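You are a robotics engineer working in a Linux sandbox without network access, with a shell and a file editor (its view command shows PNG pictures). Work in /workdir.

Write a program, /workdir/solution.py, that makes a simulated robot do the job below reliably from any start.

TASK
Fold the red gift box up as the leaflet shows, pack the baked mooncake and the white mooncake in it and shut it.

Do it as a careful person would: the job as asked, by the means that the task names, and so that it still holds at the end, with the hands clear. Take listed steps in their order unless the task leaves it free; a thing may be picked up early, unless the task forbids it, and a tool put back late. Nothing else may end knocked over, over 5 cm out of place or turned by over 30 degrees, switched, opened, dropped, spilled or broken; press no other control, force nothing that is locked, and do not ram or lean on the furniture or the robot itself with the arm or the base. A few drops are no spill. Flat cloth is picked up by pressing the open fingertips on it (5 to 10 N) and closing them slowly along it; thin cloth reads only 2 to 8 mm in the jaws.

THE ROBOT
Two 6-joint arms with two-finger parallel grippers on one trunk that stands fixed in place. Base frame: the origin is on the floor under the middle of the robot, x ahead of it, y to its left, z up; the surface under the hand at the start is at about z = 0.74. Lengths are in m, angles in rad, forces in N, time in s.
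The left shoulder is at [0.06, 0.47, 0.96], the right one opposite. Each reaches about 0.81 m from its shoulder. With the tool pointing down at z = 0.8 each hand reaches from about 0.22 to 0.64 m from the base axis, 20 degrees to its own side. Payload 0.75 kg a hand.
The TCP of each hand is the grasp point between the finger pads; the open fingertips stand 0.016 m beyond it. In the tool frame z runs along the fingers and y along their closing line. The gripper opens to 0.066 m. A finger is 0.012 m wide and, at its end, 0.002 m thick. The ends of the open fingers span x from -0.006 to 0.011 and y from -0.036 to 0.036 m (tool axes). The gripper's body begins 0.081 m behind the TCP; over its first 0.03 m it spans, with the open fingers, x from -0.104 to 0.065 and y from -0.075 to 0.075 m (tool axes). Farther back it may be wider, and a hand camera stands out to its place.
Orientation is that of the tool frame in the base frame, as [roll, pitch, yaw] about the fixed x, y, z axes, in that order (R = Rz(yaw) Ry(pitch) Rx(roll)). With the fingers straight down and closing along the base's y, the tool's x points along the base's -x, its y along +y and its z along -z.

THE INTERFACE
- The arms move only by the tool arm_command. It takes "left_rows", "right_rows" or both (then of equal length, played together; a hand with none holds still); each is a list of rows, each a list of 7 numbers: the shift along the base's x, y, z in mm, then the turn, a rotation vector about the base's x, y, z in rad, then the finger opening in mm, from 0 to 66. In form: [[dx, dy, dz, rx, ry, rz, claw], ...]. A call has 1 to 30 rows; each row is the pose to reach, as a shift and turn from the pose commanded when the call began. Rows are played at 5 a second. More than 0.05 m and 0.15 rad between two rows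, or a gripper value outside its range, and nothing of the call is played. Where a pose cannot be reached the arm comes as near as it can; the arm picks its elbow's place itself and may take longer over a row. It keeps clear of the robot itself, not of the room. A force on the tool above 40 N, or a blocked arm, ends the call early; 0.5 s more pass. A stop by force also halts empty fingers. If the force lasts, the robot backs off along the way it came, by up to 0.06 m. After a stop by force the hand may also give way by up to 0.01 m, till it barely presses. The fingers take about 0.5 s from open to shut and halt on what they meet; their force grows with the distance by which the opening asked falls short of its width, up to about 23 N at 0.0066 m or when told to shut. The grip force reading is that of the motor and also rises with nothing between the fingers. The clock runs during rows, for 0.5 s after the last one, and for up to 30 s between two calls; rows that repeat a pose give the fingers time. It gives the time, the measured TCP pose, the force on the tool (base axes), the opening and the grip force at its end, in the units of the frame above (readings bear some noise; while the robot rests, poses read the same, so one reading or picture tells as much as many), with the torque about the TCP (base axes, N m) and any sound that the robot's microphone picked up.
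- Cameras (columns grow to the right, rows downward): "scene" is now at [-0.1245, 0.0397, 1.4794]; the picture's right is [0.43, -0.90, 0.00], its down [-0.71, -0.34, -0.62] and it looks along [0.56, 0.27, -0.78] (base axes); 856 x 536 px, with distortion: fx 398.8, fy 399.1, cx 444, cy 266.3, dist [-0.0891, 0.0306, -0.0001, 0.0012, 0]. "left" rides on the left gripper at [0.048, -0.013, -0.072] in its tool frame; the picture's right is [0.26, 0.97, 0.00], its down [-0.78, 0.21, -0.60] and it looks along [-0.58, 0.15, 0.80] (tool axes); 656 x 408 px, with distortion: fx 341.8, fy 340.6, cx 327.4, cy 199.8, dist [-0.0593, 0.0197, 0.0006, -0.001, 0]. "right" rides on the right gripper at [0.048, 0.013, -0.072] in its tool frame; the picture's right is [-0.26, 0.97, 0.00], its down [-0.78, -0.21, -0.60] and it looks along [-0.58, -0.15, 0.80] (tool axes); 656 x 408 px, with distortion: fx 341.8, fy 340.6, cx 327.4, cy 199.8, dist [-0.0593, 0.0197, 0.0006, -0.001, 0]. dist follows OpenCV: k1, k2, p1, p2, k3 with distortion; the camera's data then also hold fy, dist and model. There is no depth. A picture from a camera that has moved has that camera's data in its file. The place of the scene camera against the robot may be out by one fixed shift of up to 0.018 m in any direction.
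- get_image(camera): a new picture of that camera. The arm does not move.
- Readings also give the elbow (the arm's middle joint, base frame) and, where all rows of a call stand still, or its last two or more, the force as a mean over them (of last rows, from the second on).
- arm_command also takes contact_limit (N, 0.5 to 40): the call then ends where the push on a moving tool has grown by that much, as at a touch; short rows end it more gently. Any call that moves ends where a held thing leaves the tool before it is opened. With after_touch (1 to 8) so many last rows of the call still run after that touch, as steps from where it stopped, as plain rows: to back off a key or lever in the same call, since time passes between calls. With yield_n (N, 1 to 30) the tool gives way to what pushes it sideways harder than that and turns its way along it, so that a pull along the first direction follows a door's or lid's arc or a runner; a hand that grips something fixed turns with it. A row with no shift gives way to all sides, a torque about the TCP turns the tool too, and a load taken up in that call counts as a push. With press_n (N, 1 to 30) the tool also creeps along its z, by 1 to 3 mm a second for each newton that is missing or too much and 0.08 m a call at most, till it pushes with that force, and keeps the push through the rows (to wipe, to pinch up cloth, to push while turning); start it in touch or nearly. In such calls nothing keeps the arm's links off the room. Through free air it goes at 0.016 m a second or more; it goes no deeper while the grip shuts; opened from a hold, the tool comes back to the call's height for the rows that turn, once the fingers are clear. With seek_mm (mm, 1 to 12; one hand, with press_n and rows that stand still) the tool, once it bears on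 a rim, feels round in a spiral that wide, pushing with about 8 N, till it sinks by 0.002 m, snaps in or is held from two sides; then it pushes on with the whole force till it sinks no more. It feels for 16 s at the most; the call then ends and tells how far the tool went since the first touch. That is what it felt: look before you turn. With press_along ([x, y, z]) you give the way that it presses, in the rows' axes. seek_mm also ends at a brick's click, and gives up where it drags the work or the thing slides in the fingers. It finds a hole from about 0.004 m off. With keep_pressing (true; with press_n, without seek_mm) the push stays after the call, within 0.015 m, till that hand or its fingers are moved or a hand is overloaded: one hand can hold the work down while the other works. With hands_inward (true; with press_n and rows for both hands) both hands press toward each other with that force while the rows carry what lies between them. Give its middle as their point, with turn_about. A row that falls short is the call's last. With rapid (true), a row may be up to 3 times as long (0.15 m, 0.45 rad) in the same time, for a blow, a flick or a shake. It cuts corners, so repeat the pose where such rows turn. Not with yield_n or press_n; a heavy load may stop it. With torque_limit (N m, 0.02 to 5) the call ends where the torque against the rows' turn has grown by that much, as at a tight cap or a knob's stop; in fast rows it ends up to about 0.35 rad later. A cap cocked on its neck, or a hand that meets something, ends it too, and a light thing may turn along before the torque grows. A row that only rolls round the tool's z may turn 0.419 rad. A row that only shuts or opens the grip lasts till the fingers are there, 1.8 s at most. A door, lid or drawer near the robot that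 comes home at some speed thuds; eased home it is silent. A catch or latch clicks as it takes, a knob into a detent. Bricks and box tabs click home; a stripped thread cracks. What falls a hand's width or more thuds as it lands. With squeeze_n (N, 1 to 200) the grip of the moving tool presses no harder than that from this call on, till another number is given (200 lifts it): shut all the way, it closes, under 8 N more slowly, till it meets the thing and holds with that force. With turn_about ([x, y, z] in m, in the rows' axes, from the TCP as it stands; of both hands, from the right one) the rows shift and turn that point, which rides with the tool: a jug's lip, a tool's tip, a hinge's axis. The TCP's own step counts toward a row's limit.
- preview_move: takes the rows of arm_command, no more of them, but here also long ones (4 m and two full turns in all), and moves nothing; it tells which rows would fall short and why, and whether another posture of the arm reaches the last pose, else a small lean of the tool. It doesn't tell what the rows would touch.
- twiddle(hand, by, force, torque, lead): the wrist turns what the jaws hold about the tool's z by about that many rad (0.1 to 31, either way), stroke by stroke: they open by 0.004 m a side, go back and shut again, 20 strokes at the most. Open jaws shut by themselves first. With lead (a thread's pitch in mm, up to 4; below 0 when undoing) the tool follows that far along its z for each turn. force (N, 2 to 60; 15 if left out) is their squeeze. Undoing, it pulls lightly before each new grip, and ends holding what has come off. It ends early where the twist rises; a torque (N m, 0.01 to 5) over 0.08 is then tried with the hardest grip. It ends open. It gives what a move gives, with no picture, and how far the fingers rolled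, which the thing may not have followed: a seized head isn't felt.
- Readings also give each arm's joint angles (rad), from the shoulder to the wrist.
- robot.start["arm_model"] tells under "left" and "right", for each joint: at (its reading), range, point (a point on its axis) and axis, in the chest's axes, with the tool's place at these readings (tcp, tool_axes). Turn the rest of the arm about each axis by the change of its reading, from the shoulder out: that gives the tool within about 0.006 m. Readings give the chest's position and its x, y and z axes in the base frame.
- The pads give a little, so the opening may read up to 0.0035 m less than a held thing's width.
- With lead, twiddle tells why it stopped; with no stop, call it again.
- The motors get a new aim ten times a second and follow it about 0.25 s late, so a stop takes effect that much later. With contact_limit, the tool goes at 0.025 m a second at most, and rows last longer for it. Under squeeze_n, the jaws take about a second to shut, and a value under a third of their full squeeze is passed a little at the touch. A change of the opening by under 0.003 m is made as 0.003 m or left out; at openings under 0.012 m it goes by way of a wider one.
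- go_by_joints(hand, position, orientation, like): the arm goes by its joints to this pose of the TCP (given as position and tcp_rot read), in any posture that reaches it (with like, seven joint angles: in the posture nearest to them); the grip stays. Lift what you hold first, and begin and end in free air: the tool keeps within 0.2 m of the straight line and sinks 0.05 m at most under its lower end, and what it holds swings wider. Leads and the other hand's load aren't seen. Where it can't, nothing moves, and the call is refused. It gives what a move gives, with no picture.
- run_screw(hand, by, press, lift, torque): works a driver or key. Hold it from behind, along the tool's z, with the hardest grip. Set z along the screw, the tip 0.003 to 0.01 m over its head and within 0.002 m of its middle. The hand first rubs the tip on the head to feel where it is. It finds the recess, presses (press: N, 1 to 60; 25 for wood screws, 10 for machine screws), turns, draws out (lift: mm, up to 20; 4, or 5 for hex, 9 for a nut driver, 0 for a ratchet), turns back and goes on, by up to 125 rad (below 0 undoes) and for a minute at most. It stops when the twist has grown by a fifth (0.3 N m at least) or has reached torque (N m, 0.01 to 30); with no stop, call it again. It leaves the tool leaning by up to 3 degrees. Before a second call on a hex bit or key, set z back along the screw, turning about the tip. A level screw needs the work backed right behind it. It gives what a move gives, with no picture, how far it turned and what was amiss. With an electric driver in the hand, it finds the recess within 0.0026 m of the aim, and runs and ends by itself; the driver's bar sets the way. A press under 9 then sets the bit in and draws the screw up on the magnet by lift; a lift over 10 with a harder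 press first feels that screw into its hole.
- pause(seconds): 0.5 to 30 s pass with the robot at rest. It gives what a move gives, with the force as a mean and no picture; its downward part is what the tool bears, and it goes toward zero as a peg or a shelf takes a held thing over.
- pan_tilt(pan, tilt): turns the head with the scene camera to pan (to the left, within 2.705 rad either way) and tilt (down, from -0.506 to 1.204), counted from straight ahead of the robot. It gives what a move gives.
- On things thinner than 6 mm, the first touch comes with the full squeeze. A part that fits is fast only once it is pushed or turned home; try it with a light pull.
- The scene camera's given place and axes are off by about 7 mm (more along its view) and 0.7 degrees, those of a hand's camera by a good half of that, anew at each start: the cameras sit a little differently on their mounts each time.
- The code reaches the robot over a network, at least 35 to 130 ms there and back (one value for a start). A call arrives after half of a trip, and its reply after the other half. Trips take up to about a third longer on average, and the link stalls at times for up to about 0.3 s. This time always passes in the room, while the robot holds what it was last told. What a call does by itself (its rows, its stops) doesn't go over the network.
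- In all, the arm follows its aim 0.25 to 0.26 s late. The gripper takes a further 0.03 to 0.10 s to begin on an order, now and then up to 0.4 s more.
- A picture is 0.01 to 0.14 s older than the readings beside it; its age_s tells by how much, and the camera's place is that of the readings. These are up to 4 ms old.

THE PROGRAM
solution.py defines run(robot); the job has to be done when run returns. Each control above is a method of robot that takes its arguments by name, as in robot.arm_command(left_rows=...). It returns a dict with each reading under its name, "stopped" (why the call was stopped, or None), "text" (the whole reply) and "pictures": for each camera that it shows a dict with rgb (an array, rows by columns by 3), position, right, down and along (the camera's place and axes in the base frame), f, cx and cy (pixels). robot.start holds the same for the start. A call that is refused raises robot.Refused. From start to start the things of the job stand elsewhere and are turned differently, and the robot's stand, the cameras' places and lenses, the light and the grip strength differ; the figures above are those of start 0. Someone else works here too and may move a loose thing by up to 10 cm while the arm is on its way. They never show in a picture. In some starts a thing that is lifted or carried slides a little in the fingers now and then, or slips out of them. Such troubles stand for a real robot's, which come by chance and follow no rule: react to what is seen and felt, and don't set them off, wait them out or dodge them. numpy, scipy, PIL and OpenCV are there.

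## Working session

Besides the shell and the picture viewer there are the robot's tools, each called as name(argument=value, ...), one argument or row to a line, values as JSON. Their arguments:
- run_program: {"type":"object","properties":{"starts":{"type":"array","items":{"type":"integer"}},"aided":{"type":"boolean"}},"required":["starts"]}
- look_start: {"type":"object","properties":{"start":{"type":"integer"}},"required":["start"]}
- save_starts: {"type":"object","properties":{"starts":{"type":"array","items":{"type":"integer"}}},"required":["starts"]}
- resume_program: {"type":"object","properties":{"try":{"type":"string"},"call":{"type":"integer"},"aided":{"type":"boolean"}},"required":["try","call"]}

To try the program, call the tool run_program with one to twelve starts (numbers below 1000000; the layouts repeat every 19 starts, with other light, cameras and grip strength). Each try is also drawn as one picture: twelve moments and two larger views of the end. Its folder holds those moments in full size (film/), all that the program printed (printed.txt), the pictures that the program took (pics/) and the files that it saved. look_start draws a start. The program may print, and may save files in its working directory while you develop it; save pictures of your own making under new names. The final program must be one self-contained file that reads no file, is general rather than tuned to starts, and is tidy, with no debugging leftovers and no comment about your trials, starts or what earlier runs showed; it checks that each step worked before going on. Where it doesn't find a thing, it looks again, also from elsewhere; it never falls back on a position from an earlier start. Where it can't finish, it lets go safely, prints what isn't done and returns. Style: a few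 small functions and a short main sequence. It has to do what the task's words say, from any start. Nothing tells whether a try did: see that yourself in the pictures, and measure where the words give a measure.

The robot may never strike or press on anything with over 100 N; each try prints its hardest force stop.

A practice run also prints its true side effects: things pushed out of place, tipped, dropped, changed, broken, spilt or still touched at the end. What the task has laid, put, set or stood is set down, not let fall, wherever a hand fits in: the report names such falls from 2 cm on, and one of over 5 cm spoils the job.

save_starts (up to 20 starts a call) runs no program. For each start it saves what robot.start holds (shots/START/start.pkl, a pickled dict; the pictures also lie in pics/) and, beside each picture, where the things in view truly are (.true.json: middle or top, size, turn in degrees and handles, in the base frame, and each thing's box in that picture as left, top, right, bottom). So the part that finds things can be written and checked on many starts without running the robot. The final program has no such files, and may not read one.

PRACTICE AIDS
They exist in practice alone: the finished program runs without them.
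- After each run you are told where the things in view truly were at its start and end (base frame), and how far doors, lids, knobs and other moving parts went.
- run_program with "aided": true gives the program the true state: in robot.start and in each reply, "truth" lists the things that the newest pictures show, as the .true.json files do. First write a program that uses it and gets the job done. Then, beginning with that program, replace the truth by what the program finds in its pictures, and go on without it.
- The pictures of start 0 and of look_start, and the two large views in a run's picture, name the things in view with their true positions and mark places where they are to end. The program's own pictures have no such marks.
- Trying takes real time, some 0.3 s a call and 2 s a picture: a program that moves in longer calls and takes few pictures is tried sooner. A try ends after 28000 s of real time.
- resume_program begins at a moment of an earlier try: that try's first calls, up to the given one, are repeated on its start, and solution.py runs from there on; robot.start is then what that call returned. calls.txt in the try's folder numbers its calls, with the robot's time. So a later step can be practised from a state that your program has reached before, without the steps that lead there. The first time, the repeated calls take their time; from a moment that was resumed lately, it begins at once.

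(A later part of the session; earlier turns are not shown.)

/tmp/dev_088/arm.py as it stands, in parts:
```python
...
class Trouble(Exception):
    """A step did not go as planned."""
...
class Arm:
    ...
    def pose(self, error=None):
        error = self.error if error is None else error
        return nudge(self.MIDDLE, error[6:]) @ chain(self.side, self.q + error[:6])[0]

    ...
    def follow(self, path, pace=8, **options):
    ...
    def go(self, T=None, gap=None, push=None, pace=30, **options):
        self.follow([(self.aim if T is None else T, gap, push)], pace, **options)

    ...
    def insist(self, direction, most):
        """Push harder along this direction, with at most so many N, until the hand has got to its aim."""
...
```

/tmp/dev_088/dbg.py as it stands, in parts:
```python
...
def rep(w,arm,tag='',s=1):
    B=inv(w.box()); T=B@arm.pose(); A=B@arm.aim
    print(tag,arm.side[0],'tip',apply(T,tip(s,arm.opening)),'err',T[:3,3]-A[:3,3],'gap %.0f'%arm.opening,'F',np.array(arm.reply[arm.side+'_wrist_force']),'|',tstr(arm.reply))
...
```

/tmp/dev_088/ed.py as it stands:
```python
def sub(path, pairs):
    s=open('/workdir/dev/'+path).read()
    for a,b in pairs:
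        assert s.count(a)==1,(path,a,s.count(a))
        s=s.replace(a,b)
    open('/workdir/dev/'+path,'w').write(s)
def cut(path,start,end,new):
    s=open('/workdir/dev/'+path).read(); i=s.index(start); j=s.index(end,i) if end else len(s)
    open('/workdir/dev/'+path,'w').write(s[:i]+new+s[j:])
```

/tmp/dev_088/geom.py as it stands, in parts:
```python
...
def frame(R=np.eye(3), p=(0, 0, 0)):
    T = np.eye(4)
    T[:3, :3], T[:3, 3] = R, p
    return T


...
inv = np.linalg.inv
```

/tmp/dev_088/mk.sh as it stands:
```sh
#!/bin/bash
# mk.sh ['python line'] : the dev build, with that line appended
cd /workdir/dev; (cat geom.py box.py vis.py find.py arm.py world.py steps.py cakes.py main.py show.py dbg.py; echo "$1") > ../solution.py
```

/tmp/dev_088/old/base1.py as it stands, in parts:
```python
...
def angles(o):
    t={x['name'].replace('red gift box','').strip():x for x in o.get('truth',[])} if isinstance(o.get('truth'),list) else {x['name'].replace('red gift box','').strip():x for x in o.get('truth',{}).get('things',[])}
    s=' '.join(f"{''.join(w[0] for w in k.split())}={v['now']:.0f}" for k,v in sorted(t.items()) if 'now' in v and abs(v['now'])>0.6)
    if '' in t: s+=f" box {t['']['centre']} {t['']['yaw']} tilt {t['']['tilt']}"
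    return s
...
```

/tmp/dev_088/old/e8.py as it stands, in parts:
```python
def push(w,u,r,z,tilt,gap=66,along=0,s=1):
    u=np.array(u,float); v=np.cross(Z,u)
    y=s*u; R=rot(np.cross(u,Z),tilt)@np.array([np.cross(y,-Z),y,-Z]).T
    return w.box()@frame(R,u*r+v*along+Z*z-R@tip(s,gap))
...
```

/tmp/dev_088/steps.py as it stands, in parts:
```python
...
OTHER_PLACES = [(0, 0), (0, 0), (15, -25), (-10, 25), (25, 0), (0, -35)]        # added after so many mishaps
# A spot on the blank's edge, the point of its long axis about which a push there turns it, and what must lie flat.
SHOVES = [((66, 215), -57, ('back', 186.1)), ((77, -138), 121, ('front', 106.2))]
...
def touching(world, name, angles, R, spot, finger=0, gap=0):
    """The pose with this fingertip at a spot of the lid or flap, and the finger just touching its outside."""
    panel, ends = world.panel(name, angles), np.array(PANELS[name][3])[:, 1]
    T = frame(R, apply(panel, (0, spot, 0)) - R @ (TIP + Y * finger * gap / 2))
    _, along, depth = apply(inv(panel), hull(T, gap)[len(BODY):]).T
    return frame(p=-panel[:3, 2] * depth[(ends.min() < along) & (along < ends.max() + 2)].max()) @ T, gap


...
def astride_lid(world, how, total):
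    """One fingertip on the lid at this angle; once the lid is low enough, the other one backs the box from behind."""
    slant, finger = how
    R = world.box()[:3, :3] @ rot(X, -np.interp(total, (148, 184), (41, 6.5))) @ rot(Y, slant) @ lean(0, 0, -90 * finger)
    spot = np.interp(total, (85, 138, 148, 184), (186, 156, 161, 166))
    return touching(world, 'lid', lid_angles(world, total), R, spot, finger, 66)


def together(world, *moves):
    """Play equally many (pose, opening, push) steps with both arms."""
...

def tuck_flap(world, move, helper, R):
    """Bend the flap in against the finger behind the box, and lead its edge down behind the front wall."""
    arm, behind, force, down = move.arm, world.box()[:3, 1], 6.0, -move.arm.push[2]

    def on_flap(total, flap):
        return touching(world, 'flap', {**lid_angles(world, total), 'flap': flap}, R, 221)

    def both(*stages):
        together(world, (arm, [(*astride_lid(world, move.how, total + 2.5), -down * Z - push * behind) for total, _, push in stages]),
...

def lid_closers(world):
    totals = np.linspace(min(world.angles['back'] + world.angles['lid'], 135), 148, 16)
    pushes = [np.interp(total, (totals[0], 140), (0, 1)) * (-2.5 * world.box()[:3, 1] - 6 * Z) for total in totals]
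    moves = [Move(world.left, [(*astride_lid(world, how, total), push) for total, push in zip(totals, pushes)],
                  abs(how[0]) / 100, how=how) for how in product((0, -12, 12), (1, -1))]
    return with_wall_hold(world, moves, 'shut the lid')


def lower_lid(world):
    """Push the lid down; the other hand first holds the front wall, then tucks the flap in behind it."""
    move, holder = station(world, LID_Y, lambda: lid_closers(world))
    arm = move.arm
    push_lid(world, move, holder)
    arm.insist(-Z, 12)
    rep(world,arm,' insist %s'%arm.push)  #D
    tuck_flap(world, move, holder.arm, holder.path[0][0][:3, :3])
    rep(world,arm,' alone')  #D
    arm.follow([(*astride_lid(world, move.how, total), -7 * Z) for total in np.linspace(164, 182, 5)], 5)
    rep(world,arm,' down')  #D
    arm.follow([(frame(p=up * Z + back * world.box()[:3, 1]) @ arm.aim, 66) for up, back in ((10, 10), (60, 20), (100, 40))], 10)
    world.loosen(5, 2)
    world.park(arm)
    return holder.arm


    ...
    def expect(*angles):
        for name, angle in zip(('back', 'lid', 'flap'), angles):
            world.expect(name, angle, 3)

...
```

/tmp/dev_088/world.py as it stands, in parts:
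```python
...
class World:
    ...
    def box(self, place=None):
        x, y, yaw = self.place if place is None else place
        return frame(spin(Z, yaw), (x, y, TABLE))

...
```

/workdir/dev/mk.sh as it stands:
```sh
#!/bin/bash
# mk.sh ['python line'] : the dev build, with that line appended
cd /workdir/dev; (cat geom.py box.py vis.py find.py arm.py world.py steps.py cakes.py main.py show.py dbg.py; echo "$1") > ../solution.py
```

```bash
cd /workdir; cat dev/vis.py dev/find.py; cat dev/fake.py dev/ff.sh dev/sum.sh
```

```text
# ---------------------------------------------------------------- pictures
PIVOT = np.array([0, 0, 100.0])            # near the fingertips, in a hand camera's frame


class View:
    """A picture with its camera, and maps of what is red card and what is dark robot."""

    def __init__(self, picture):
        self.pose = frame(np.array([picture[k] for k in ('right', 'down', 'along')]).T,
                          np.array(picture['position']) * 1000)
        self.picture = picture  #D
        self.focal = np.array([picture['f'], picture.get('fy', picture['f'])])
        self.middle = np.array([picture['cx'], picture['cy']])
        self.dist = np.array(picture.get('dist', np.zeros(5)))
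        self.rgb = cv2.GaussianBlur(np.float32(picture['rgb']), (0, 0), 0.8)
        self.log = np.log(self.rgb + 8)
        r, g, b = self.log.transpose(2, 0, 1)
        self.red = np.clip((r - g - np.maximum(g - b, 0) - 0.28) / 0.2, 0, 1)
        light = self.rgb.max(2)
        dark = (light < 0.5 * np.percentile(light, 97)) & (self.red < 0.3)
        self.dark = np.float32(cv2.morphologyEx(np.uint8(dark), cv2.MORPH_OPEN, np.ones((7, 7))))
        self.near_dark = cv2.dilate(self.dark, np.ones((7, 7)))

    def mask(self, points):
        """Take no notice of what lies within the outline of these points (base frame)."""
        outline = cv2.convexHull(np.int32(self.project(points)))
        for image in (self.dark, self.near_dark):
            cv2.fillConvexPoly(image, outline, 1)

    def pixels(self, points):
        """Points in the camera's frame to pixels."""
        depth = np.maximum(points[..., 2], 5)
        x, y = np.clip(points[..., 0] / depth, -2, 2), np.clip(points[..., 1] / depth, -2, 2)
        k1, k2, p1, p2, _ = self.dist
        rr = x * x + y * y
        gain = 1 + k1 * rr + k2 * rr * rr
        return self.middle + self.focal * np.stack([x * gain + 2 * p1 * x * y + p2 * (rr + 2 * x * x),
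                                                    y * gain + 2 * p2 * x * y + p1 * (rr + 2 * y * y)], -1)

    def project(self, points):
        """Points in the base frame to pixels."""
        return self.pixels(apply(inv(self.pose), points))

    def rays(self, pixels):
        K = np.array([[self.focal[0], 0, self.middle[0]], [0, self.focal[1], self.middle[1]], [0, 0, 1]])
        flat = cv2.undistortPoints(np.float64(pixels).reshape(-1, 1, 2), K, self.dist)[:, 0]
        return np.c_[flat, np.ones(len(flat))]

    def sample(self, image, pixels):
        return cv2.remap(image, np.float32(pixels), None, cv2.INTER_LINEAR, borderMode=cv2.BORDER_REPLICATE)

    def holds(self, pixels, margin=3):
        return ((pixels > margin) & (pixels < np.array(self.red.shape[::-1]) - margin)).all(-1)

    def card_edges(self, pixels, normals, reach):
        """How strongly red card ends at each whole step along the normals, within the reach."""
        line = pixels[:, None] + np.arange(-reach - 4, reach + 5)[None, :, None] * normals[:, None]
        log, red, dark = (self.sample(image, line) for image in (self.log, self.red, self.dark))
        step = np.linalg.norm(log[:, 5:-3] - log[:, 3:-5], axis=2)
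        return step * red[:, 2:-6] * (1 - np.maximum(dark[:, 8:], dark[:, 6:-2])) * self.holds(line[:, 4:-4])


def peaks(strength, floor):
    """For each row the offset of the best peak from the middle, near ones preferred, and whether there is one."""
    reach = strength.shape[1] // 2
    offsets = np.arange(-reach, reach + 1)
    a, b, c = strength[:, :-2], strength[:, 1:-1], strength[:, 2:]
    worth = np.where((b >= a) & (b > c) & (b > floor), np.minimum(b, 0.5), 0) * (1 - 0.7 * abs(offsets[1:-1]) / reach)
    rows, best = np.arange(len(b)), worth.argmax(1)
    a, b, c = a[rows, best], b[rows, best], c[rows, best]
    return offsets[best + 1] + 0.5 * (a - c) / np.minimum(a - 2 * b + c, -1e-6), worth[rows, best] > 0


def image_edges(view, points, tangents, outward):
    """Pixels and outward image normals of edge points given in the camera's frame."""
    pixels = view.pixels(points)
    normals = (view.pixels(points + tangents) - pixels)[:, ::-1] * (1, -1)
    normals *= np.sign(((view.pixels(points + outward) - pixels) * normals).sum(1))[:, None]
    return pixels, normals / (np.linalg.norm(normals, axis=1)[:, None] + 1e-9)


def box_edges(view, box, angles, skip=(), masked=True):
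    """The box's edges as they should appear; box is its frame in the camera's frame."""
    names, points, normals = visible_edges(inv(box)[:3, 3], angles)
    frames = {name: box @ T for name, T in fold(angles).items()}
    placed = carry(frames, names, points)
    pixels, across = image_edges(view, placed, carry(frames, names, points + np.cross(normals, Z)) - placed,
                                 carry(frames, names, points + normals) - placed)
    keep = view.holds(pixels) & (placed[:, 2] > 20) & ~np.isin(names, skip)
    if masked and keep.any():
        keep[keep] = view.sample(view.near_dark, pixels[keep, None])[:, 0] < 0.5
    return names[keep], points[keep], pixels[keep], across[keep]


def scan_hinge(view, box, angles, name, skip):
    """The angle of this hinge that suits the picture best, whatever was expected."""
    def support(angle):
        _, _, pixels, normals = box_edges(view, box, {**angles, name: angle}, skip)
        strength = view.card_edges(pixels, normals, 3) * (1 - abs(np.arange(-3, 4)) / 8) if len(pixels) else np.zeros((0, 1))
        return (np.interp(strength.max(1), (0.03, 0.15), (-0.6, 0.6)).sum()) - min(abs(angle - angles[name]) / 8, 4)

    return max(np.arange(-56., 150, 2), key=support)


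def fit_box(view, box, spread, angles, free, reaches, x, skip=()):
    """Move the box (a frame in the camera's frame) and its free hinges onto the picture's edges.

    spread is the covariance of its shift and turn about the fingertips, free the uncertainty of each
    free hinge. Gives that shift and turn, their covariance, the angles, and the share of edges found."""
    scale = scipy.linalg.block_diag(np.linalg.cholesky(spread), np.diag(list(free.values())))

    def state(x):
        x = scale @ x
        return nudge(PIVOT, x[:6]) @ box, {**angles, **{n: angles.get(n, 0) + d for n, d in zip(free, x[6:])}}

    def project(x):
        T, bends = state(x)
        return view.pixels(apply(T, carry(fold(bends), names, points)))

    for reach in reaches:
        names, points, pixels, normals = box_edges(view, *state(x), skip)
        if len(names) < 10:
            return None
        offset, found = peaks(view.card_edges(pixels, normals, reach), 0.08)
        J = np.stack([((project(x + 0.01 * e) - pixels) * normals).sum(1) / 0.01 for e in np.eye(len(x))], 1)
        step, H = robust_step(J, offset, found, x, max(reach / 6, 0.6), 0.15)
        x += step
    good = found & (abs(offset - J @ step) < 1.5)
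    spread = scale @ inv(H) @ scale.T
    return SimpleNamespace(step=(scale @ x)[:6], spread=spread[:6, :6], angles=state(x)[1],
                           doubt=dict(zip(free, np.sqrt(np.diag(spread)[6:]))),
                           support={n: np.where(found, 1, -2)[names == n].sum() for n in PANELS},
                           info=dict(pixels=pixels, res=offset - J @ step, found=found, names=names),  #D
                           count=good.sum(), share=good.mean(), box=state(x)[0])


def find_edges(view, box, spread, angles, doubt, unsure):
    """The best fit from several starts: first without the unsure hinges, which are then sought one by one."""
    wide = np.sqrt(np.trace(spread[:3, :3])) > 6 or any(d > 6 for n, d in doubt.items() if n not in unsure)
    fit = None
    for seed in range(12):
        new = fit_box(view, box, spread, angles, doubt, (40, 40) * int(wide) + (24, 14, 8, 5, 3, 3),
                      np.random.default_rng(seed).normal(size=6 + len(doubt)) * (seed > 0), family(unsure))
        if new and (fit is None or new.count > fit.count):
            fit = new
        if fit and fit.share > 0.8 - 0.03 * seed:
            break
    if fit and unsure:
        angles = dict(fit.angles)
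        for i, name in enumerate(unsure):
            angles[name] = scan_hinge(view, fit.box, angles, name, family(unsure[i + 1:]))
        start = np.r_[np.linalg.solve(np.linalg.cholesky(spread), fit.step), np.zeros(len(doubt))]
        fit = fit_box(view, box, spread, angles, {**doubt, **dict.fromkeys(unsure, 6)}, (8, 5, 3, 3), start)
    return fit


def finger_edges(gap):
    """Points, tangents and outward directions along the outline of both fingertips (tool frame)."""
    rows = []
    for side in (1, -1):
        a, b, a_up, b_up = (np.array([[8.75, 0.4, 16.85], [-1.3, 0, 15.95], [15, 13.55, -14], [-18.5, 4.6, -34]])
                            + Y * gap / 2) * (1, side, 1)
        for start, end, outward in ((a, a_up, X), (b, b_up, -X), (a, b, Z)):
            rows += [(point, unit(end - start), outward) for point in np.linspace(start, end, 14)[2:-2]]
    return [np.array(column) for column in zip(*rows)]


def fit_fingers(view, tool, gap):
    """The tool's frame in the camera's frame, from the outline of the fingertips; None if they don't show."""
    points, tangents, outward = finger_edges(gap)
    sigma, x = np.array([4, 4, 5, 0.004, 0.004, 0.004]), np.zeros(6)

    def state(x):
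        return nudge(np.zeros(3), x * sigma) @ tool

    for reach in (45, 45, 30, 15, 8, 4, 3):
        T = state(x)
        pixels, normals = image_edges(view, apply(T, points), tangents @ T[:3, :3].T, outward @ T[:3, :3].T)
        line = pixels[:, None] + np.arange(-reach - 4, reach + 5)[None, :, None] * normals[:, None]
        light, dark = view.sample(view.rgb.max(2), line), view.sample(view.dark, line)
        offset, found = peaks((light[:, 5:-3] - light[:, 3:-5]) / 200 * dark[:, :-8] * (1 - dark[:, 8:]), 0.08)
        J = np.stack([((view.pixels(apply(state(x + 0.01 * e), points)) - pixels) * normals).sum(1) / 0.01
                      for e in np.eye(6)], 1)
        step = robust_step(J, offset, found, x, max(reach / 5, 0.5))[0]
        x += step
    return state(x) if (found & (abs(offset - J @ step) < 1)).mean() > 0.85 else None


def robust_step(J, offset, found, x, scale, worth=1.0):
    """A least-squares step that shrugs off false matches; x is in units of its own uncertainty."""
    step = np.zeros(len(x))
    for _ in range(8):
        weight = worth * found / (scale ** 2 + (offset - J @ step) ** 2)
        H = J.T @ (J * weight[:, None]) + np.eye(len(x))
        step = np.linalg.solve(H, J.T @ (weight * offset) - x)
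    return step, H


def on_table(xs, ys):
    return np.stack(np.meshgrid(xs, ys, [TABLE], indexing='ij'), -1)[:, :, 0]


def redness(view, points):
    """For points in the base frame: 1 where red card shows, -1 where it does not, 0 where nothing can be told."""
    pixels = view.project(points)
    return (2 * view.sample(view.red, pixels) - 1) * (1 - view.sample(view.near_dark, pixels)) * view.holds(pixels)


def search_box(view, angles, yaws):
    """How well the box, folded like this, covers what is red where it does so best, and that place (x, y, yaw)."""
    ground, patch = on_table(np.arange(-100, 1000, 5), np.arange(-600, 850, 5)), on_table(*[np.arange(-280, 281, 5)] * 2)
    red, frames, found = np.float32(redness(view, ground)), fold(angles), []
    for yaw in yaws:
        box = frame(spin(Z, yaw), Z * TABLE)
        eye = view.pose[:3, 3] - (420, 150, 0)
        shape = np.float32(hidden(apply(inv(box), patch.reshape(-1, 3)), apply(inv(box), eye), frames).reshape(patch.shape[:2]))
        match = cv2.matchTemplate(red, 2 * shape - cv2.dilate(shape, np.ones((7, 7))), cv2.TM_CCORR) / shape.sum()
        _, score, _, (column, row) = cv2.minMaxLoc(match)
        found.append((score, *ground[row + 56, column + 56, :2], yaw))
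    print('search',['%.2f %d %d %.0f'%(a,b,c,np.degrees(d)) for a,b,c,d in (max(found),max(f for f in found if abs(wrapped(f[3]-max(found)[3]))>0.5))])  #D
    return max(found)


def misfit(view, box, angles):
    """The share of the picture that is red where this box (in the camera's frame) is not, or the other way round."""
    rows, columns = np.mgrid[6:view.red.shape[0]:8, 6:view.red.shape[1]:8].reshape(2, -1)
    rays, eye = view.rays(np.c_[columns, rows]) @ box[:3, :3], inv(box)[:3, 3]
    points = eye + rays * (eye[2] / np.maximum(-rays[:, 2:], 0.1))
    red, near = view.red[rows, columns], np.linalg.norm(points, axis=1) < 260
    return np.mean(np.where(hidden(points, eye, fold(angles)), red < 0.05, near & (red > 0.95)) & (view.near_dark[rows, columns] == 0))


def roundness(view, centres):
    """How well the picture shows the outline of a cake that stands at each of these places, from -1 to 1."""
    out = np.array([rot(Z, angle) @ X for angle in range(0, 360, 12)])
    eye = view.pose[:3, 3]
    foot, top = (eye + (centres[:, None] + radius * out + height * Z - eye)
                 * ((eye[2] - TABLE) / (eye[2] - centres[:, 2] - height))[:, None, None] for radius, height in ((27.5, 1.5), (25.5, 28)))
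    rim = np.where(((foot - top) * out).sum(2, keepdims=True) > 0, foot, top)
    across, along = (np.linalg.norm(view.sample(view.log, view.project(rim + step)) - view.sample(view.log, view.project(rim - step)), axis=2)
                     for step in (2 * out, 2 * np.cross(out, Z)))
    return ((across ** 2 - along ** 2) / (across ** 2 + along ** 2 + 0.04 ** 2) * view.holds(view.project(rim))).mean(1)


def search_cake(view, baked, around, reach, least=0.68):
    """Where the baked or the white cake stands, within this reach of a place; None if it does not show."""
    span = np.arange(-reach, reach + 1, 2.5)
    centres = around + on_table(span, span) - Z * TABLE
    likely = (centres[..., 0] > PLATFORM[0]) & (centres[..., 0] < 660)
    for spot in product((-11, 11), (-11, 11), (CAKE_HEIGHT,)):
        pixels = view.project(centres + spot)
        r, _, b = np.moveaxis(view.sample(view.log, pixels), 2, 0)
        likely &= (view.sample(view.red, pixels) < 0.5) & (r - b > 0.5 if baked else (r - b < 0.4) & (view.sample(view.dark, pixels) < 0.5))
    centres = centres[likely]
    if not len(centres):
        return None
    scores = np.concatenate([roundness(view, centres[i:i + 9000]) for i in range(0, len(centres), 9000)])
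    other=scores[np.linalg.norm(centres-centres[scores.argmax()],axis=1)>35]  #D
    span = np.arange(-4, 4.1, 0.5)
    centres = centres[scores.argmax()] + on_table(span, span).reshape(-1, 3) - Z * TABLE
    scores = roundness(view, centres)
    print('cake',baked,'%.2f %.2f'%(scores.max(),other.max(initial=0)))  #D
    return np.average(centres, 0, np.exp(scores * 15)) if scores.max() > least else None


def table_front(view):
    """How far ahead the table begins; None if its edge does not show."""
    ground = on_table(np.arange(140, 400, 2), np.arange(-200, 60, 4))
    pixels = view.project(ground)
    blue, seen = view.sample(view.log[..., 2], pixels), view.holds(pixels)
    rise = np.clip(blue[4:] - blue[:-4], -0.4, 0.4) * seen[4:] * seen[:-4]
    print('front',ground[rise.mean(1).argmax() + 2, 0, 0],'%.2f'%rise.mean(1).max(),'%.2f'%rise.mean(1)[abs(np.arange(len(rise))-rise.mean(1).argmax())>8].max())  #D
    return ground[rise.mean(1).argmax() + 2, 0, 0] if rise.mean(1).max() > 0.12 else None
"""A kinematic stand-in for the robot, for checking plans offline."""
import pickle,sys,numpy as np,time
sys.path.insert(0,'/workdir'); import solution as S
from scipy.spatial.transform import Rotation
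class Fake:
    Refused=RuntimeError
    def __init__(s,start=16):
        s.start=pickle.load(open(f'/workdir/shots/{start}/start.pkl','rb')); s.r=dict(s.start); s.t=0; s.n=0
    def sync(s,w):
        s.w=w
    def out(s,side,T,gap=None):
        q=S.joints(side,T); q=q+S.give(side,q,np.zeros(3)); T=S.chain(side,q)[0]
        s.r[side+'_position']=list(T[:3,3]/1000); s.r[side+'_tcp_rot']=list(Rotation.from_matrix(T[:3,:3]).as_euler('xyz'))
        s.r[side+'_joint angles']=np.insert(q*(np.array([-1,1,1,-1,1,-1]) if side=='left' else 1),2,0)
        if gap is not None: s.r[side+"_finger_gap"]=(55 if gap==42 else 52 if gap==0 and s.soft else gap)/1000
        s.n+=1; return dict(s.r)
    def go_by_joints(s,hand,position,orientation,like=None):
        s.t+=3; return s.out(hand,S.frame(Rotation.from_euler('xyz',orientation).as_matrix(),np.array(position)*1000))
    soft=False
    def arm_command(s,left_rows=None,right_rows=None,**o):
        s.soft=o.get('squeeze_n',4 if s.soft else 0)==4
        s.r['heard']='click click' if o.get('squeeze_n')==8 else None
        for side,rows in (('left',left_rows),('right',right_rows)):
            if rows:
                p=np.zeros(7)
                for r in rows:
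                    assert np.linalg.norm(np.array(r[:3])-p[:3])<50,(r,p)
                    assert (Rotation.from_rotvec(r[3:6])*Rotation.from_rotvec(p[3:6]).inv()).magnitude()<0.15,(r,p)
                    p=np.array(r)
                s.t+=len(rows)*0.2+0.6; res=s.out(side,getattr(s.w,side).command,rows[-1][6])
        return res
    def get_image(s,camera): return s.start
    def pause(s,seconds): s.t+=seconds; return dict(s.r,time_s=s.t)
def offline(start=16):
    import json
    f=Fake(start); init=S.World.__init__
    def new(self,robot): init(self,robot); robot.sync(self)
    S.World.__init__=new
    def look(self,arm,*a,**k):
        f.n+=1; f.pics+=1; self.doubt={k:2 for k in self.doubt}; self.spread[24:,24:]=np.diag([1,1,1e-4])
        for n in a:
            if n.startswith('wing'): self.angles[n]=max(self.angles[n],96) if self.angles[n]>80 else self.angles[n]
        return True
    def survey(self,measure):
        P=json.load(open('/workdir/dev/trueposes.json'))[start]
        t={c['name']:c for c in json.load(open(f'/workdir/shots/{start}/pics/000_scene.true.json'))['things']}
        if not self.cakes and not self.packed:
            self.place[:]=P[0]*1000,P[1]*1000,P[2]; self.cakes={n:np.array([*t[n+' mooncake']['centre'][:2],.74])*1000 for n in S.CAKES}
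        self.loosen(18,4); measure(self.left)
    f.pics=0
    S.World.look=look; S.World.survey=survey; S.Arm.view=lambda *a:None; S.DEBUGPIC=lambda *a:None; S.save=lambda *a:None
    S.search_cake=lambda v,b,around,r,l=0:around; S.table_front=lambda v:S.EDGES[start]; S.tstr=lambda o:''; S.rep=lambda *a:None
    return f
if __name__=='__main__':
    f=offline(int(sys.argv[1]) if sys.argv[1:] else 16); t=time.time()
    if sys.argv[2:]: S.LAST=int(sys.argv[2])
    S.run(f); print('sim',f.t,'calls',f.n,'pics',f.pics,'cpu',time.time()-t)
#!/bin/bash
# offline runs, condensed
cd /tmp; for s in "$@"; do timeout 500 python3 -u /workdir/dev/fake.py $s > f$s.txt 2>&1 & done; wait; for s in "$@"; do echo "## $s"; grep -h "TROUBLE\|sim \|Error\|Not done\|plan  \|plan cake\|drag\|haul\|shove \[\|== " f$s.txt | grep -v "slide the\|plan shove" | sed 's/miss.*//; s/ cam [-0-9]*//g; s/ tilt [-0-9]* az [-0-9]*//g;s/ cost//g; s/lag.*\] \[/[/; s/ [a-z_]* [a-z+-]* *t=.*//; s/ [a-z_]* t=.*//; s/drag \[[^]]*\]/d/; s/shove \[[^]]*\]/s/; s/  */ /g' | awk '!/plan/ || /0\.[89]/' | cut -c1-100 | tr '\n' ';' ; echo; done
#!/bin/bash
# sum.sh RUN : troubles and step times
for d in /workdir/runs/$1_start*; do echo "--- $(basename $d) $(grep -E '^==' $d/printed.txt | awk '{for(i=1;i<=NF;i++) if($i ~ /^t=/) printf "%s ", substr($i,3)}')"; awk '/^==/{s=$2} /TROUBLE|Not done|^shut|Traceback|surprise/{print s": "substr($0,1,150)}' $d/printed.txt | head -${2:-7}; done
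```

```bash
cd /workdir/runs; for s in 4 1; do echo "### $s"; awk '/^== 20/{p=1} p' 089_start$s/printed.txt | head -36 | cut -c1-210; done; for s in 1 4 5 6 8 11; do grep -n "pause" 089_start$s/calls.txt | grep "0\.7[^0-9]\|0\.7$" | cut -c1-100; done
```

```text
### 4
== 20 shut_lid t=1332 cpu 160 wall 1593
  plan  | l cost 0.33 tilt 41 az 91 cam -179 | r cost 0.29 tilt 58 az -89 cam 91
look 135 r n 227 share 0.68 mis 0.01 step [ 1.  -0.8 -1. ] [-0.   0.1 -0.2] back=44 flap=48
 4 l tip [ -0.7 164.5  76.4] err [-0.6  1.8 -1.7] gap 66 F [-5.2  4.8  1.9] | back=62 flap=49 lid=2 box [406. -75. 741.] 0 t0
 in l tip [ 2.3 56.5 38.8] err [ 2.3  2.6 -2.5] gap 66 F [-3.5  6.9  3.2] | back=91 flap=49 lid=55 box [407. -75. 741.] 0 t0
 insist [ 0.  -2.5 -6. ] l tip [ 2.3 56.5 38.8] err [ 2.3  2.6 -2.5] gap 66 F [-3.5  6.9  3.2] | back=91 flap=49 lid=55 box [407. -75. 741.] 0 t0
 147 80 3 r tip [ -0.1 -46.8  85.6] err [-0.1 -2.2 -0.5] gap 0 F [-3.9 -4.   3. ] | back=90 flap=72 lid=60 box [406. -75. 741.] 0 t0
       l err [ 0.4  2.3 -4.4] 6.0
 147 118 6 r tip [  2.  -36.3  78.5] err [ 1.8 -4.9  0.4] gap 0 F [-5.7 -8.3  3.7] | back=84 flap=85 lid=68 box [407. -74. 741.] 1 t0
       l err [ 0.7  1.9 -4.3] 6.0
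 147 118 9 r tip [  3.5 -35.8  78.3] err [ 3.3 -4.4  0.1] gap 0 F [ -5.4 -10.2   3. ] | back=84 flap=87 lid=68 box [408. -74. 741.] 1 t0
       l err [ 1.8  2.2 -4.2] 6.0
 147 118 12 r tip [  3.4 -35.3  78.3] err [ 3.2 -3.8  0.2] gap 0 F [ -5.2 -10.3   3.2] | back=84 flap=88 lid=68 box [408. -74. 741.] 1 t0
       l err [ 1.9  2.2 -4.2] 6.0
 147 118 15 r tip [  3.8 -34.4  79.3] err [ 3.6 -3.   1.1] gap 0 F [ -3.7 -10.2   3.8] | back=84 flap=93 lid=68 box [409. -75. 741.] 1 t0
       l err [ 2.2  1.8 -3.7] 6.0
 147 118 17 r tip [  3.9 -34.4  79. ] err [ 3.7 -3.   0.8] gap 0 F [ -5.6 -11.5   2.9] | back=84 flap=95 lid=68 box [409. -75. 741.] 1 t0
       l err [ 2.3  1.9 -3.8] 6.0
 147 118 20 r tip [  6.5 -32.5  81.4] err [ 6.3 -1.1  3.1] gap 0 F [-3.1 -9.8  3.6] | back=84 flap=96 lid=68 box [409. -75. 741.] 1 t0
       l err [ 2.3  1.8 -3.8] 6.0
 161 110 20 r tip [  8.1 -34.2  81.4] err [ 7.8  4.7 23.2] gap 0 F [ -4.9 -11.8  19.9] | back=84 flap=92 lid=70 box [411. -76. 741.] 1 t0
       l err [5.9 2.9 7.7] 6.0
 161 110 20 r tip [  8.2 -34.4  80.9] err [ 7.9  4.5 22.8] gap 0 F [ -4.4 -11.7  19.2] | back=85 flap=92 lid=70 box [411. -76. 741.] 1 t0
       l err [6.3 2.7 7.8] 9.0
 161 110 20 r tip [ 11.4 -42.7  65.9] err [10.9 -3.7  8.2] gap 0 F [ 1.4 -9.3  5.4] | back=90 flap=99 lid=64 box [412. -76. 741.] 1 t0
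       l err [ 6.3 -1.3  8.7] 12.0
 161 110 20 r tip [  9.9 -43.7  64.3] err [ 9.5 -4.6  6.7] gap 0 F [ 1.1 -9.3  4. ] | back=90 flap=100 lid=63 box [412. -76. 741.] 1 t0
       l err [ 5.8 -1.5  8.5] 15.0
 161 70 0 r tip [ -0.9 -51.5  63.7] err [-0.8  1.5 -0.6] gap 0 F [ 4.1  2.6 -4.3] | back=90 flap=99 lid=64 box [412. -76. 741.] 1 t0
       l err [ 6.3 -1.3  8.3] 15.0
 alone l tip [ 6.4 52.2 49.9] err [ 6.3 -1.3  8.3] gap 66 F [-0.3  3.8 15.5] | back=90 flap=99 lid=64 box [412. -76. 741.] 1 t0
 down l tip [10.3 50.8 66.5] err [10.  -2.8 25.9] gap 66 F [-4.   9.  17.7] | back=85 flap=91 lid=70 box [416. -88. 741.] 1 t0
look 136 r n 170 share 0.54 mis 0.13 step [6.2 9.4 7.8] [-0.   0.3 -0.4] back=90 flap=84 lid=90
look 137 r n 228 share 0.58 mis 0.11 step [-4.3 -5.8 -4.8] [-0.   0.1 -0.1] back=92 flap=84 lid=87
look 138 r n 158 share 0.62 mis 0.16 step [ 6.7 -5.9 -4.3] [-0.   0.2 -0.2] back=93 flap=84 lid=97
look 139 r n 239 share 0.71 mis 0.01 step [ 4.3 -5.5 -5. ] [-0.1  0.1 -0.3] back=45 flap=51 lid=41
### 1
== 20 shut_lid t=1469 cpu 205 wall 1802
  plan  | l cost 0.33 tilt 41 az 91 cam -179 | r cost 0.29 tilt 58 az -89 cam 91
look 151 r n 193 share 0.66 mis 0.01 step [ 1.3 -0.  -0.7] [-0.   0.2 -0.1] back=43 flap=50 lid=2
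 4 l tip [  0.4 163.5  77.9] err [ 0.2  0.8 -0.3] gap 66 F [-5.   4.   1.9] | back=62 flap=51 lid=2 box [400. -72. 741.] 1 t0
 in l tip [ 2.4 57.1 40.9] err [ 2.4  3.2 -0.5] gap 66 F [-4.   5.7  3.3] | back=91 flap=51 lid=53 box [400. -72. 741.] 1 t0
 insist [ 0.  -2.5 -6. ] l tip [ 2.4 57.1 40.9] err [ 2.4  3.2 -0.5] gap 66 F [-4.   5.7  3.3] | back=91 flap=51 lid=53 box [400. -72. 741.] 1 t0
 147 80 3 r tip [ -0.1 -44.4  88.6] err [-0.1  0.2  2.4] gap 0 F [-4.3 -3.9  3.8] | back=90 flap=75 lid=59 box [400. -72. 741.] 1 t0
       l err [ 1.9  2.8 -2.5] 6.0
 147 118 6 r tip [  1.9 -35.   79.1] err [ 1.9 -3.6  1. ] gap 0 F [-5.7 -8.2  3.2] | back=84 flap=90 lid=68 box [402. -71. 741.] 2 t0
       l err [ 2.1  2.9 -3. ] 6.0
 147 118 9 r tip [  3.3 -34.6  79.4] err [ 3.1 -3.2  1.2] gap 0 F [-4.5 -8.9  3.2] | back=84 flap=92 lid=67 box [402. -71. 741.] 2 t0
       l err [ 2.6  2.5 -2.6] 6.0
 147 118 12 r tip [  2.8 -33.8  79.1] err [ 2.7 -2.4  1. ] gap 0 F [-3.6 -8.3  2.5] | back=84 flap=94 lid=67 box [403. -71. 741.] 2 t0
       l err [ 2.6  2.5 -2.6] 6.0
 147 118 14 r tip [  4.9 -33.1  80.4] err [ 4.6 -1.6  2.2] gap 0 F [-2.4 -6.5  2.7] | back=84 flap=96 lid=67 box [403. -71. 741.] 2 t0
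       l err [ 2.9  2.5 -2.6] 6.0
 147 118 16 r tip [  5.2 -32.7  80.7] err [ 4.8 -1.3  2.5] gap 0 F [-3.4 -8.5  2.6] | back=84 flap=96 lid=67 box [403. -71. 741.] 2 t0
       l err [ 2.9  2.5 -2.6] 6.0
 147 118 18 r tip [  5.9 -31.1  83.2] err [5.7 0.3 4.8] gap 0 F [-3.4 -9.8  3.6] | back=84 flap=98 lid=67 box [403. -71. 741.] 2 t0
       l err [ 2.8  2.8 -2.9] 6.0
 161 110 18 r tip [  3.7 -38.7  62.8] err [3.5 0.4 5.4] gap 0 F [-0.4 -4.2  2.5] | back=90 flap=114 lid=65 box [404. -73. 741.] 2 t0
       l err [ 4.2 -2.9  6.6] 6.0
 161 110 18 r tip [  3.3 -38.7  62.6] err [3.1 0.5 5.1] gap 0 F [-0.1 -4.1  2.7] | back=90 flap=115 lid=66 box [404. -73. 741.] 2 t0
       l err [ 3.9 -3.   6.2] 9.0
 161 110 18 r tip [  2.9 -38.6  62.3] err [2.7 0.6 4.9] gap 0 F [ 0.1 -4.6  1.8] | back=90 flap=116 lid=66 box [404. -73. 741.] 2 t0
       l err [ 3.5 -2.8  5.3] 12.0
 161 110 18 r tip [  2.8 -38.6  62.6] err [2.6 0.6 5.2] gap 0 F [ 0.8 -3.6  1.4] | back=89 flap=117 lid=70 box [403. -73. 741.] 2 t0
       l err [ 3.8 -2.7  2.3] 15.0
 161 70 0 r tip [ -0.9 -53.1  64.7] err [-0.8 -0.   0.4] gap 0 F [ 4.1  2.4 -4.4] | back=87 flap=94 lid=83 box [403. -73. 741.] 2 t0
       l err [ 0.1  2.3 -7.3] 15.0
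 alone l tip [-0.1 56.7 35. ] err [ 0.1  2.3 -7.3] gap 66 F [ 2.5 -1.6  4.1] | back=87 flap=94 lid=83 box [403. -73. 741.] 2 t0
 down l tip [ 1.3 56.6 39.4] err [ 1.3  2.1 -2.7] gap 66 F [-3.   5.5  2.4] | back=90 flap=86 lid=94 box [404. -74. 741.] 2 t0
look 152 r n 207 share 0.67 mis 0.05 step [-4.   0.8  0.2] [ 0.   0.4 -0.4] back=90 flap=84 lid=94
look 153 r n 260 share 0.78 mis 0.04 step [-4.3 -2.5 -1.8] [ 0.   0.4 -0.4] back=90 flap=84 lid=94
shut back=90 flap=84 lid=94 | back=87.8 lid=96.2 flap=83.4 wing+=98.4 wing-=94.9 front=89.4 tab [-44.07, 0.89]
764:764 1510.7 s pause
1224:1224 2450.7 s pause
```

```bash
cd /workdir/dev; cat ed.py; cat > callno.sh <<'EOF'
#!/bin/bash
# callno.sh RUNDIR STEP : the call at which that step begins
d=/workdir/runs/$1; t=$(grep -E "^== $2 " $d/printed.txt | sed 's/.* t=\([0-9]*\).*/\1/'); awk -v t=$t '$4=="pause" && ($2-t)^2<1.2 {print}' $d/calls.txt
EOF
chmod +x callno.sh; for s in 1 4 5 6 8 11; do echo -n "$s: "; ./callno.sh 089_start$s 20; done
python3 - <<'EOF'
import sys; sys.path.insert(0,'/workdir/dev')
from ed import *
cut('steps.py','def tuck_flap','def lid_closers','''def tuck_flap(world, move, helper, R, bend):
    """Bend the flap in against the finger behind the box, and lead its edge down behind the front wall."""
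    arm, behind, force, down = move.arm, world.box()[:3, 1], 6.0, -move.arm.push[2]

    def on_flap(back, total, flap):
        return touching(world, 'flap', {'back': back, 'lid': total - back, 'flap': flap}, R, 225)

    def both(*stages):
        together(world, (arm, [(*astride_lid(world, move.how, low), -down * Z - push * behind) for low, *_, push in stages]),
                 (helper, [(*on_flap(*angles), push * behind) for _, *angles, push in stages]))
        rep(world,helper,' %d %d %d %d %.0f'%tuple(stages[-1])); print('       l err',(inv(world.box())@arm.pose()-inv(world.box())@arm.aim)[:3,3],down)  #D

    flap = world.angles['flap']
    over = on_flap(90, AJAR - 2, flap - 32)[0]
    helper.follow([(helper.aim,), (frame(p=8 * Z - 45 * behind) @ helper.aim,), (frame(p=-35 * behind) @ over,), (over,)], 14)
    both(*np.linspace((AJAR, 90, AJAR - 2, flap - 26, 0), (AJAR + 1, 90, AJAR, 80, 3), 8))
    bent, lowered = (AJAR + 1, 84, AJAR + 3, bend), (159, 85, 157, bend)
    both(*np.linspace((AJAR + 1, 90, AJAR, 80, 3), (*bent, force), 6))
    for _ in range(4):
        miss = (helper.aim - helper.pose() - arm.aim + arm.pose())[:3, 3] @ behind
        if miss < 1.5:
            break
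        force += min(miss, 4)
        both(*[(*bent, force)] * 2)
    both(*np.linspace((*bent, force), (*lowered, force), 8))
    for _ in range(3):
        miss = (arm.pose() - arm.aim)[2, 3]
        if miss < 1:
            break
        down += min(miss, 3)
        both(*[(*lowered, force)] * 2)
    both(*np.linspace((*lowered, force), (163, 87, 157, 70, 0), 4))
    helper.go(frame(p=30 * Z - 30 * behind) @ helper.aim, pace=15)


''')
sub('steps.py',[("min(world.angles['back'] + world.angles['lid'], 135), 148, 16)","min(world.angles['back'] + world.angles['lid'], 135), AJAR, 16)"),
("# A spot on the blank's edge,","AJAR = 145                         # the lid's angle to the table while its flap is bent in\n# A spot on the blank's edge,")])
cut('steps.py',"    arm.insist(-Z, 12)\n    rep(world,arm,' insist","    arm.follow([(frame(p=up * Z + back","""    for bend in (112, 118, 124):
        arm.insist(-Z, 12)
        tuck_flap(world, move, holder.arm, holder.path[0][0][:3, :3], bend)
        rep(world,arm,' alone')  #D
        arm.go(*astride_lid(world, move.how, 172), -7 * Z, pace=5)
        rep(world,arm,' 172')  #D
        if (arm.pose() - arm.aim)[2, 3] < 7:
            break
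        arm.go(*move.path[-1], pace=5)
        world.expect('flap', 60, 5)
    else:
        raise Trouble('the flap does not go in behind the front wall')
    arm.follow([(*astride_lid(world, move.how, total), -7 * Z) for total in (177, 182)], 5)
    rep(world,arm,' down')  #D
""")
EOF
sed -n '/^def lower_lid/,/^def stays/p' steps.py; ./mk.sh "FIRST,STATE=20,'/workdir/runs/089_start4/w20.pkl'"; cd ..; python3 -c "import solution"
```

```text
def sub(path, pairs):
    s=open('/workdir/dev/'+path).read()
    for a,b in pairs:
        assert s.count(a)==1,(path,a,s.count(a))
        s=s.replace(a,b)
    open('/workdir/dev/'+path,'w').write(s)
def cut(path,start,end,new):
    s=open('/workdir/dev/'+path).read(); i=s.index(start); j=s.index(end,i) if end else len(s)
    open('/workdir/dev/'+path,'w').write(s[:i]+new+s[j:])
1: 737 1469.4 s pause
4: 691 1332.2 s pause
5: 750 1530.2 s pause
6: 839 1643.6 s pause
8: 653 1277.8 s pause
11: 997 1959.0 s pause
def lower_lid(world):
    """Push the lid down; the other hand first holds the front wall, then tucks the flap in behind it."""
    move, holder = station(world, LID_Y, lambda: lid_closers(world))
    arm = move.arm
    push_lid(world, move, holder)
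    for bend in (112, 118, 124):
        arm.insist(-Z, 12)
        tuck_flap(world, move, holder.arm, holder.path[0][0][:3, :3], bend)
        rep(world,arm,' alone')  #D
        arm.go(*astride_lid(world, move.how, 172), -7 * Z, pace=5)
        rep(world,arm,' 172')  #D
        if (arm.pose() - arm.aim)[2, 3] < 7:
            break
        arm.go(*move.path[-1], pace=5)
        world.expect('flap', 60, 5)
    else:
        raise Trouble('the flap does not go in behind the front wall')
    arm.follow([(*astride_lid(world, move.how, total), -7 * Z) for total in (177, 182)], 5)
    rep(world,arm,' down')  #D
    arm.follow([(frame(p=up * Z + back * world.box()[:3, 1]) @ arm.aim, 66) for up, back in ((10, 10), (60, 20), (100, 40))], 10)
    world.loosen(5, 2)
    world.park(arm)
    return holder.arm


def stays_shut(world, arm):
```

resume_program(
  try="089_start4",
  call=691,
  aided=true,
)

```text
start 4: the program ran to its end; ended at 1406 s after 37 calls; force stops 0; side effects: none; picture: runs/090_start4/film.png
truly, at the start (base frame, m): red gift box middle [0.488, 0.297, 0.741], turned -77.0 degrees; baked mooncake middle [0.398, -0.089, 0.755], turned -83.0 degrees; red gift box inside top [0.489, 0.298, 0.743], turned -77.0 degrees; white mooncake middle [0.396, 0.07, 0.755], turned 85.0 degrees; red gift box inner wall middle [0.356, 0.267, 0.741], turned to -0.0 degrees (shut 90.0, open 0.0); red gift box wall top middle [0.384, 0.273, 0.741], turned to -0.0 degrees (shut 90.0, open 0.0); red gift box front wall middle [0.412, 0.28, 0.741], turned to -0.0 degrees (shut 90.0, open 0.0); red gift box right front ear middle [0.436, 0.176, 0.741], turned to -0.0 degrees (shut 90.0, open 0.0); red gift box left front ear middle [0.388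, 0.384, 0.741], turned to -0.0 degrees (shut 90.0, open 0.0); red gift box right side middle [0.512, 0.193, 0.741], turned to -0.0 degrees (shut 90.0, open 0.0); red gift box left side middle [0.463, 0.402, 0.741], turned to -0.0 degrees (shut 90.0, open 0.0); red gift box back wall middle [0.563, 0.315, 0.741], turned to -0.0 degrees (shut 90.0, open 0.0); red gift box right back ear middle [0.587, 0.211, 0.741], turned to 0.0 degrees (shut 90.0, open 0.0); red gift box left back ear middle [0.538, 0.419, 0.741], turned to 0.0 degrees (shut 90.0, open 0.0); altar set leaflet middle [0.691, -0.03, 0.873], turned 90.0 degrees; red gift box lid middle [0.633, 0.331, 0.741], turned to -0.0 degrees (shut 90.0, open 0.0)
truly, at the end (base frame, m): red gift box wall top middle [0.407, -0.123, 0.793], turned to 87.1 degrees (shut 90.0, open 0.0); red gift box front wall middle [0.407, -0.126, 0.767], turned to 89.4 degrees (shut 90.0, open 0.0); red gift box inner wall middle [0.407, -0.119, 0.768], turned to 92.1 degrees (shut 90.0, open 0.0); red gift box lid flap middle [0.407, -0.114, 0.77], turned to 86.7 degrees (shut 90.0, open 0.0); red gift box left side middle [0.326, -0.075, 0.767], turned to 90.5 degrees (shut 90.0, open 0.0); red gift box left lid wing middle [0.332, -0.07, 0.775], turned to 95.7 degrees (shut 90.0, open 0.0); red gift box lid middle [0.407, -0.067, 0.792], turned to 93.0 degrees (shut 90.0, open 0.0); red gift box back wall middle [0.406, -0.022, 0.767], turned to 87.6 degrees (shut 90.0, open 0.0); red gift box right side middle [0.488, -0.073, 0.767], turned to 90.4 degrees (shut 90.0, open 0.0)
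truly, parts that move: red gift box inner wall turns from 90 (shut) to 0 (open) degrees: -0 at the start, -1.1 to 109.3 on the way, 92.1 at the end; red gift box wall top turns from 90 (shut) to 0 (open) degrees: -0 at the start, -0 to 98.3 on the way, 87.1 at the end; red gift box front wall turns from 90 (shut) to 0 (open) degrees: -0 at the start, -0.2 to 90.6 on the way, 89.4 at the end; red gift box right front ear turns from 90 (shut) to 0 (open) degrees: -0 at the start, -77 to 165.1 on the way, 89.6 at the end; red gift box left front ear turns from 90 (shut) to 0 (open) degrees: -0 at the start, -73.9 to 169.1 on the way, 89.6 at the end; red gift box right side turns from 90 (shut) to 0 (open) degrees: -0 at the start, -0 to 160.6 on the way, 90.4 at the end; red gift box left side turns from 90 (shut) to 0 (open) degrees: -0 at the start, -0 to 159.6 on the way, 90.5 at the end; red gift box back wall turns from 90 (shut) to 0 (open) degrees: -0 at the start, -0.1 to 90.6 on the way, 87.6 at the end
 1.8  2.6 -0.8] gap 66 F [-4.1  6.9  3.4] | back=91 flap=49 lid=50 box [407. -75. 741.] 0 t0
 146 90 145 80 3 r tip [ -0.8 -47.1  87.8] err [-0.8  0.1  1. ] gap 0 F [-5.  -5.1  4.4] | back=90 flap=77 lid=56 box [407. -75. 741.] 0 t0
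       l err [ 1.   1.4 -3.6] 6.0
 146 84 148 112 6 r tip [  3.8 -33.4  74.3] err [ 3.7 -3.1  1.1] gap 0 F [-4.  -7.1  4.8] | back=85 flap=99 lid=65 box [407. -73. 741.] 1 t0
       l err [ 0.4  1.  -4. ] 6.0
 146 84 148 112 10 r tip [  5.1 -32.4  75.8] err [ 4.9 -2.1  2.5] gap 0 F [-4.1 -7.2  3.8] | back=85 flap=100 lid=65 box [408. -73. 741.] 1 t0
       l err [ 0.7  0.9 -3.9] 6.0
 146 84 148 112 13 r tip [  3.6 -31.6  75.6] err [ 3.5 -1.3  2.3] gap 0 F [-2.3 -7.   2.5] | back=84 flap=103 lid=65 box [407. -73. 741.] 1 t0
       l err [-0.5  1.3 -4.1] 6.0
 146 84 148 112 16 r tip [  3.3 -30.1  76. ] err [3.2 0.2 2.7] gap 0 F [-2.5 -6.5  2.1] | back=84 flap=109 lid=65 box [407. -74. 741.] 1 t0
       l err [ 0.2  0.6 -3.6] 6.0
 159 85 157 112 16 r tip [ -0.3 -31.7  61.9] err [-0.3  2.4  2.5] gap 0 F [-0.1 -3.3  1.9] | back=90 flap=129 lid=64 box [408. -75. 741.] 1 t0
       l err [ 0.3 -2.5  3. ] 6.0
 159 85 157 112 16 r tip [  0.3 -31.6  61.8] err [0.2 2.5 2.4] gap 0 F [-0.8 -4.   1.8] | back=90 flap=130 lid=64 box [408. -76. 741.] 1 t0
       l err [ 0.7 -3.2  2.7] 8.958602244337385
 159 85 157 112 16 r tip [ -0.1 -31.8  61.6] err [-0.1  2.3  2.3] gap 0 F [-1.5 -3.1  1.7] | back=90 flap=131 lid=65 box [408. -76. 741.] 1 t0
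       l err [ 0.5 -3.6  2.2] 11.636092255016024
 159 85 157 112 16 r tip [ -0.1 -31.8  61.5] err [-0.2  2.3  2.2] gap 0 F [ 0.4 -2.9  1.5] | back=90 flap=131 lid=65 box [408. -76. 741.] 1 t0
       l err [ 0.8 -3.9  2. ] 13.877569188180928
 163 87 157 70 0 r tip [ -0.  -54.6  68.5] err [-0.  -1.4 -0.4] gap 0 F [ 3.1  3.  -3.4] | back=87 flap=92 lid=86 box [407. -74. 741.] 1 t0
       l err [ -2.8   2.2 -10.7] 13.877569188180928
 alone l tip [-2.8 56.8 31.6] err [ -2.8   2.2 -10.7] gap 66 F [-4.9  6.1  3.3] | back=87 flap=92 lid=86 box [407. -74. 741.] 1 t0
 172 l tip [-1.7 56.6 36.7] err [-1.7  2.1 -5.6] gap 66 F [-6.8  9.7  2.3] | back=88 flap=92 lid=88 box [407. -75. 741.] 1 t0
 down l tip [-1. 57. 39.] err [-1.   2.3 -3.2] gap 66 F [-6.   9.3  2.6] | back=90 flap=86 lid=94 box [407. -75. 741.] 1 t0
look 2 r n 199 share 0.64 mis 0.05 step [-3.1  3.4  3.8] [ 0.   0.1 -0. ] back=88 flap=84 lid=95
shut back=90 flap=84 lid=91 | back=87.6 lid=93.0 flap=86.7 wing+=98.5 wing-=95.7 front=89.4 tab [-44.07, 0.88]
```

```bash
cd /workdir/dev; python3 - <<'EOF'
from ed import *
sub('steps.py',[("(159, 85, 157, bend)","(160, 89, 158, bend - 4)"),
("both(*np.linspace((*bent, force), (*lowered, force), 8))","both(*np.linspace((*bent, force), (*lowered, 0.7 * force), 8))"),
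("both(*[(*lowered, force)] * 2)","both(*[(*lowered, 0.7 * force)] * 2)"),
("both(*np.linspace((*lowered, force), (163, 87, 157, 70, 0), 4))","both(*np.linspace((*lowered, 0.7 * force), (163, 89, 157, 70, 0), 4))")])
EOF
./mk.sh "FIRST,STATE=20,'/workdir/runs/089_start4/w20.pkl'"
```

```text
(no output)
```

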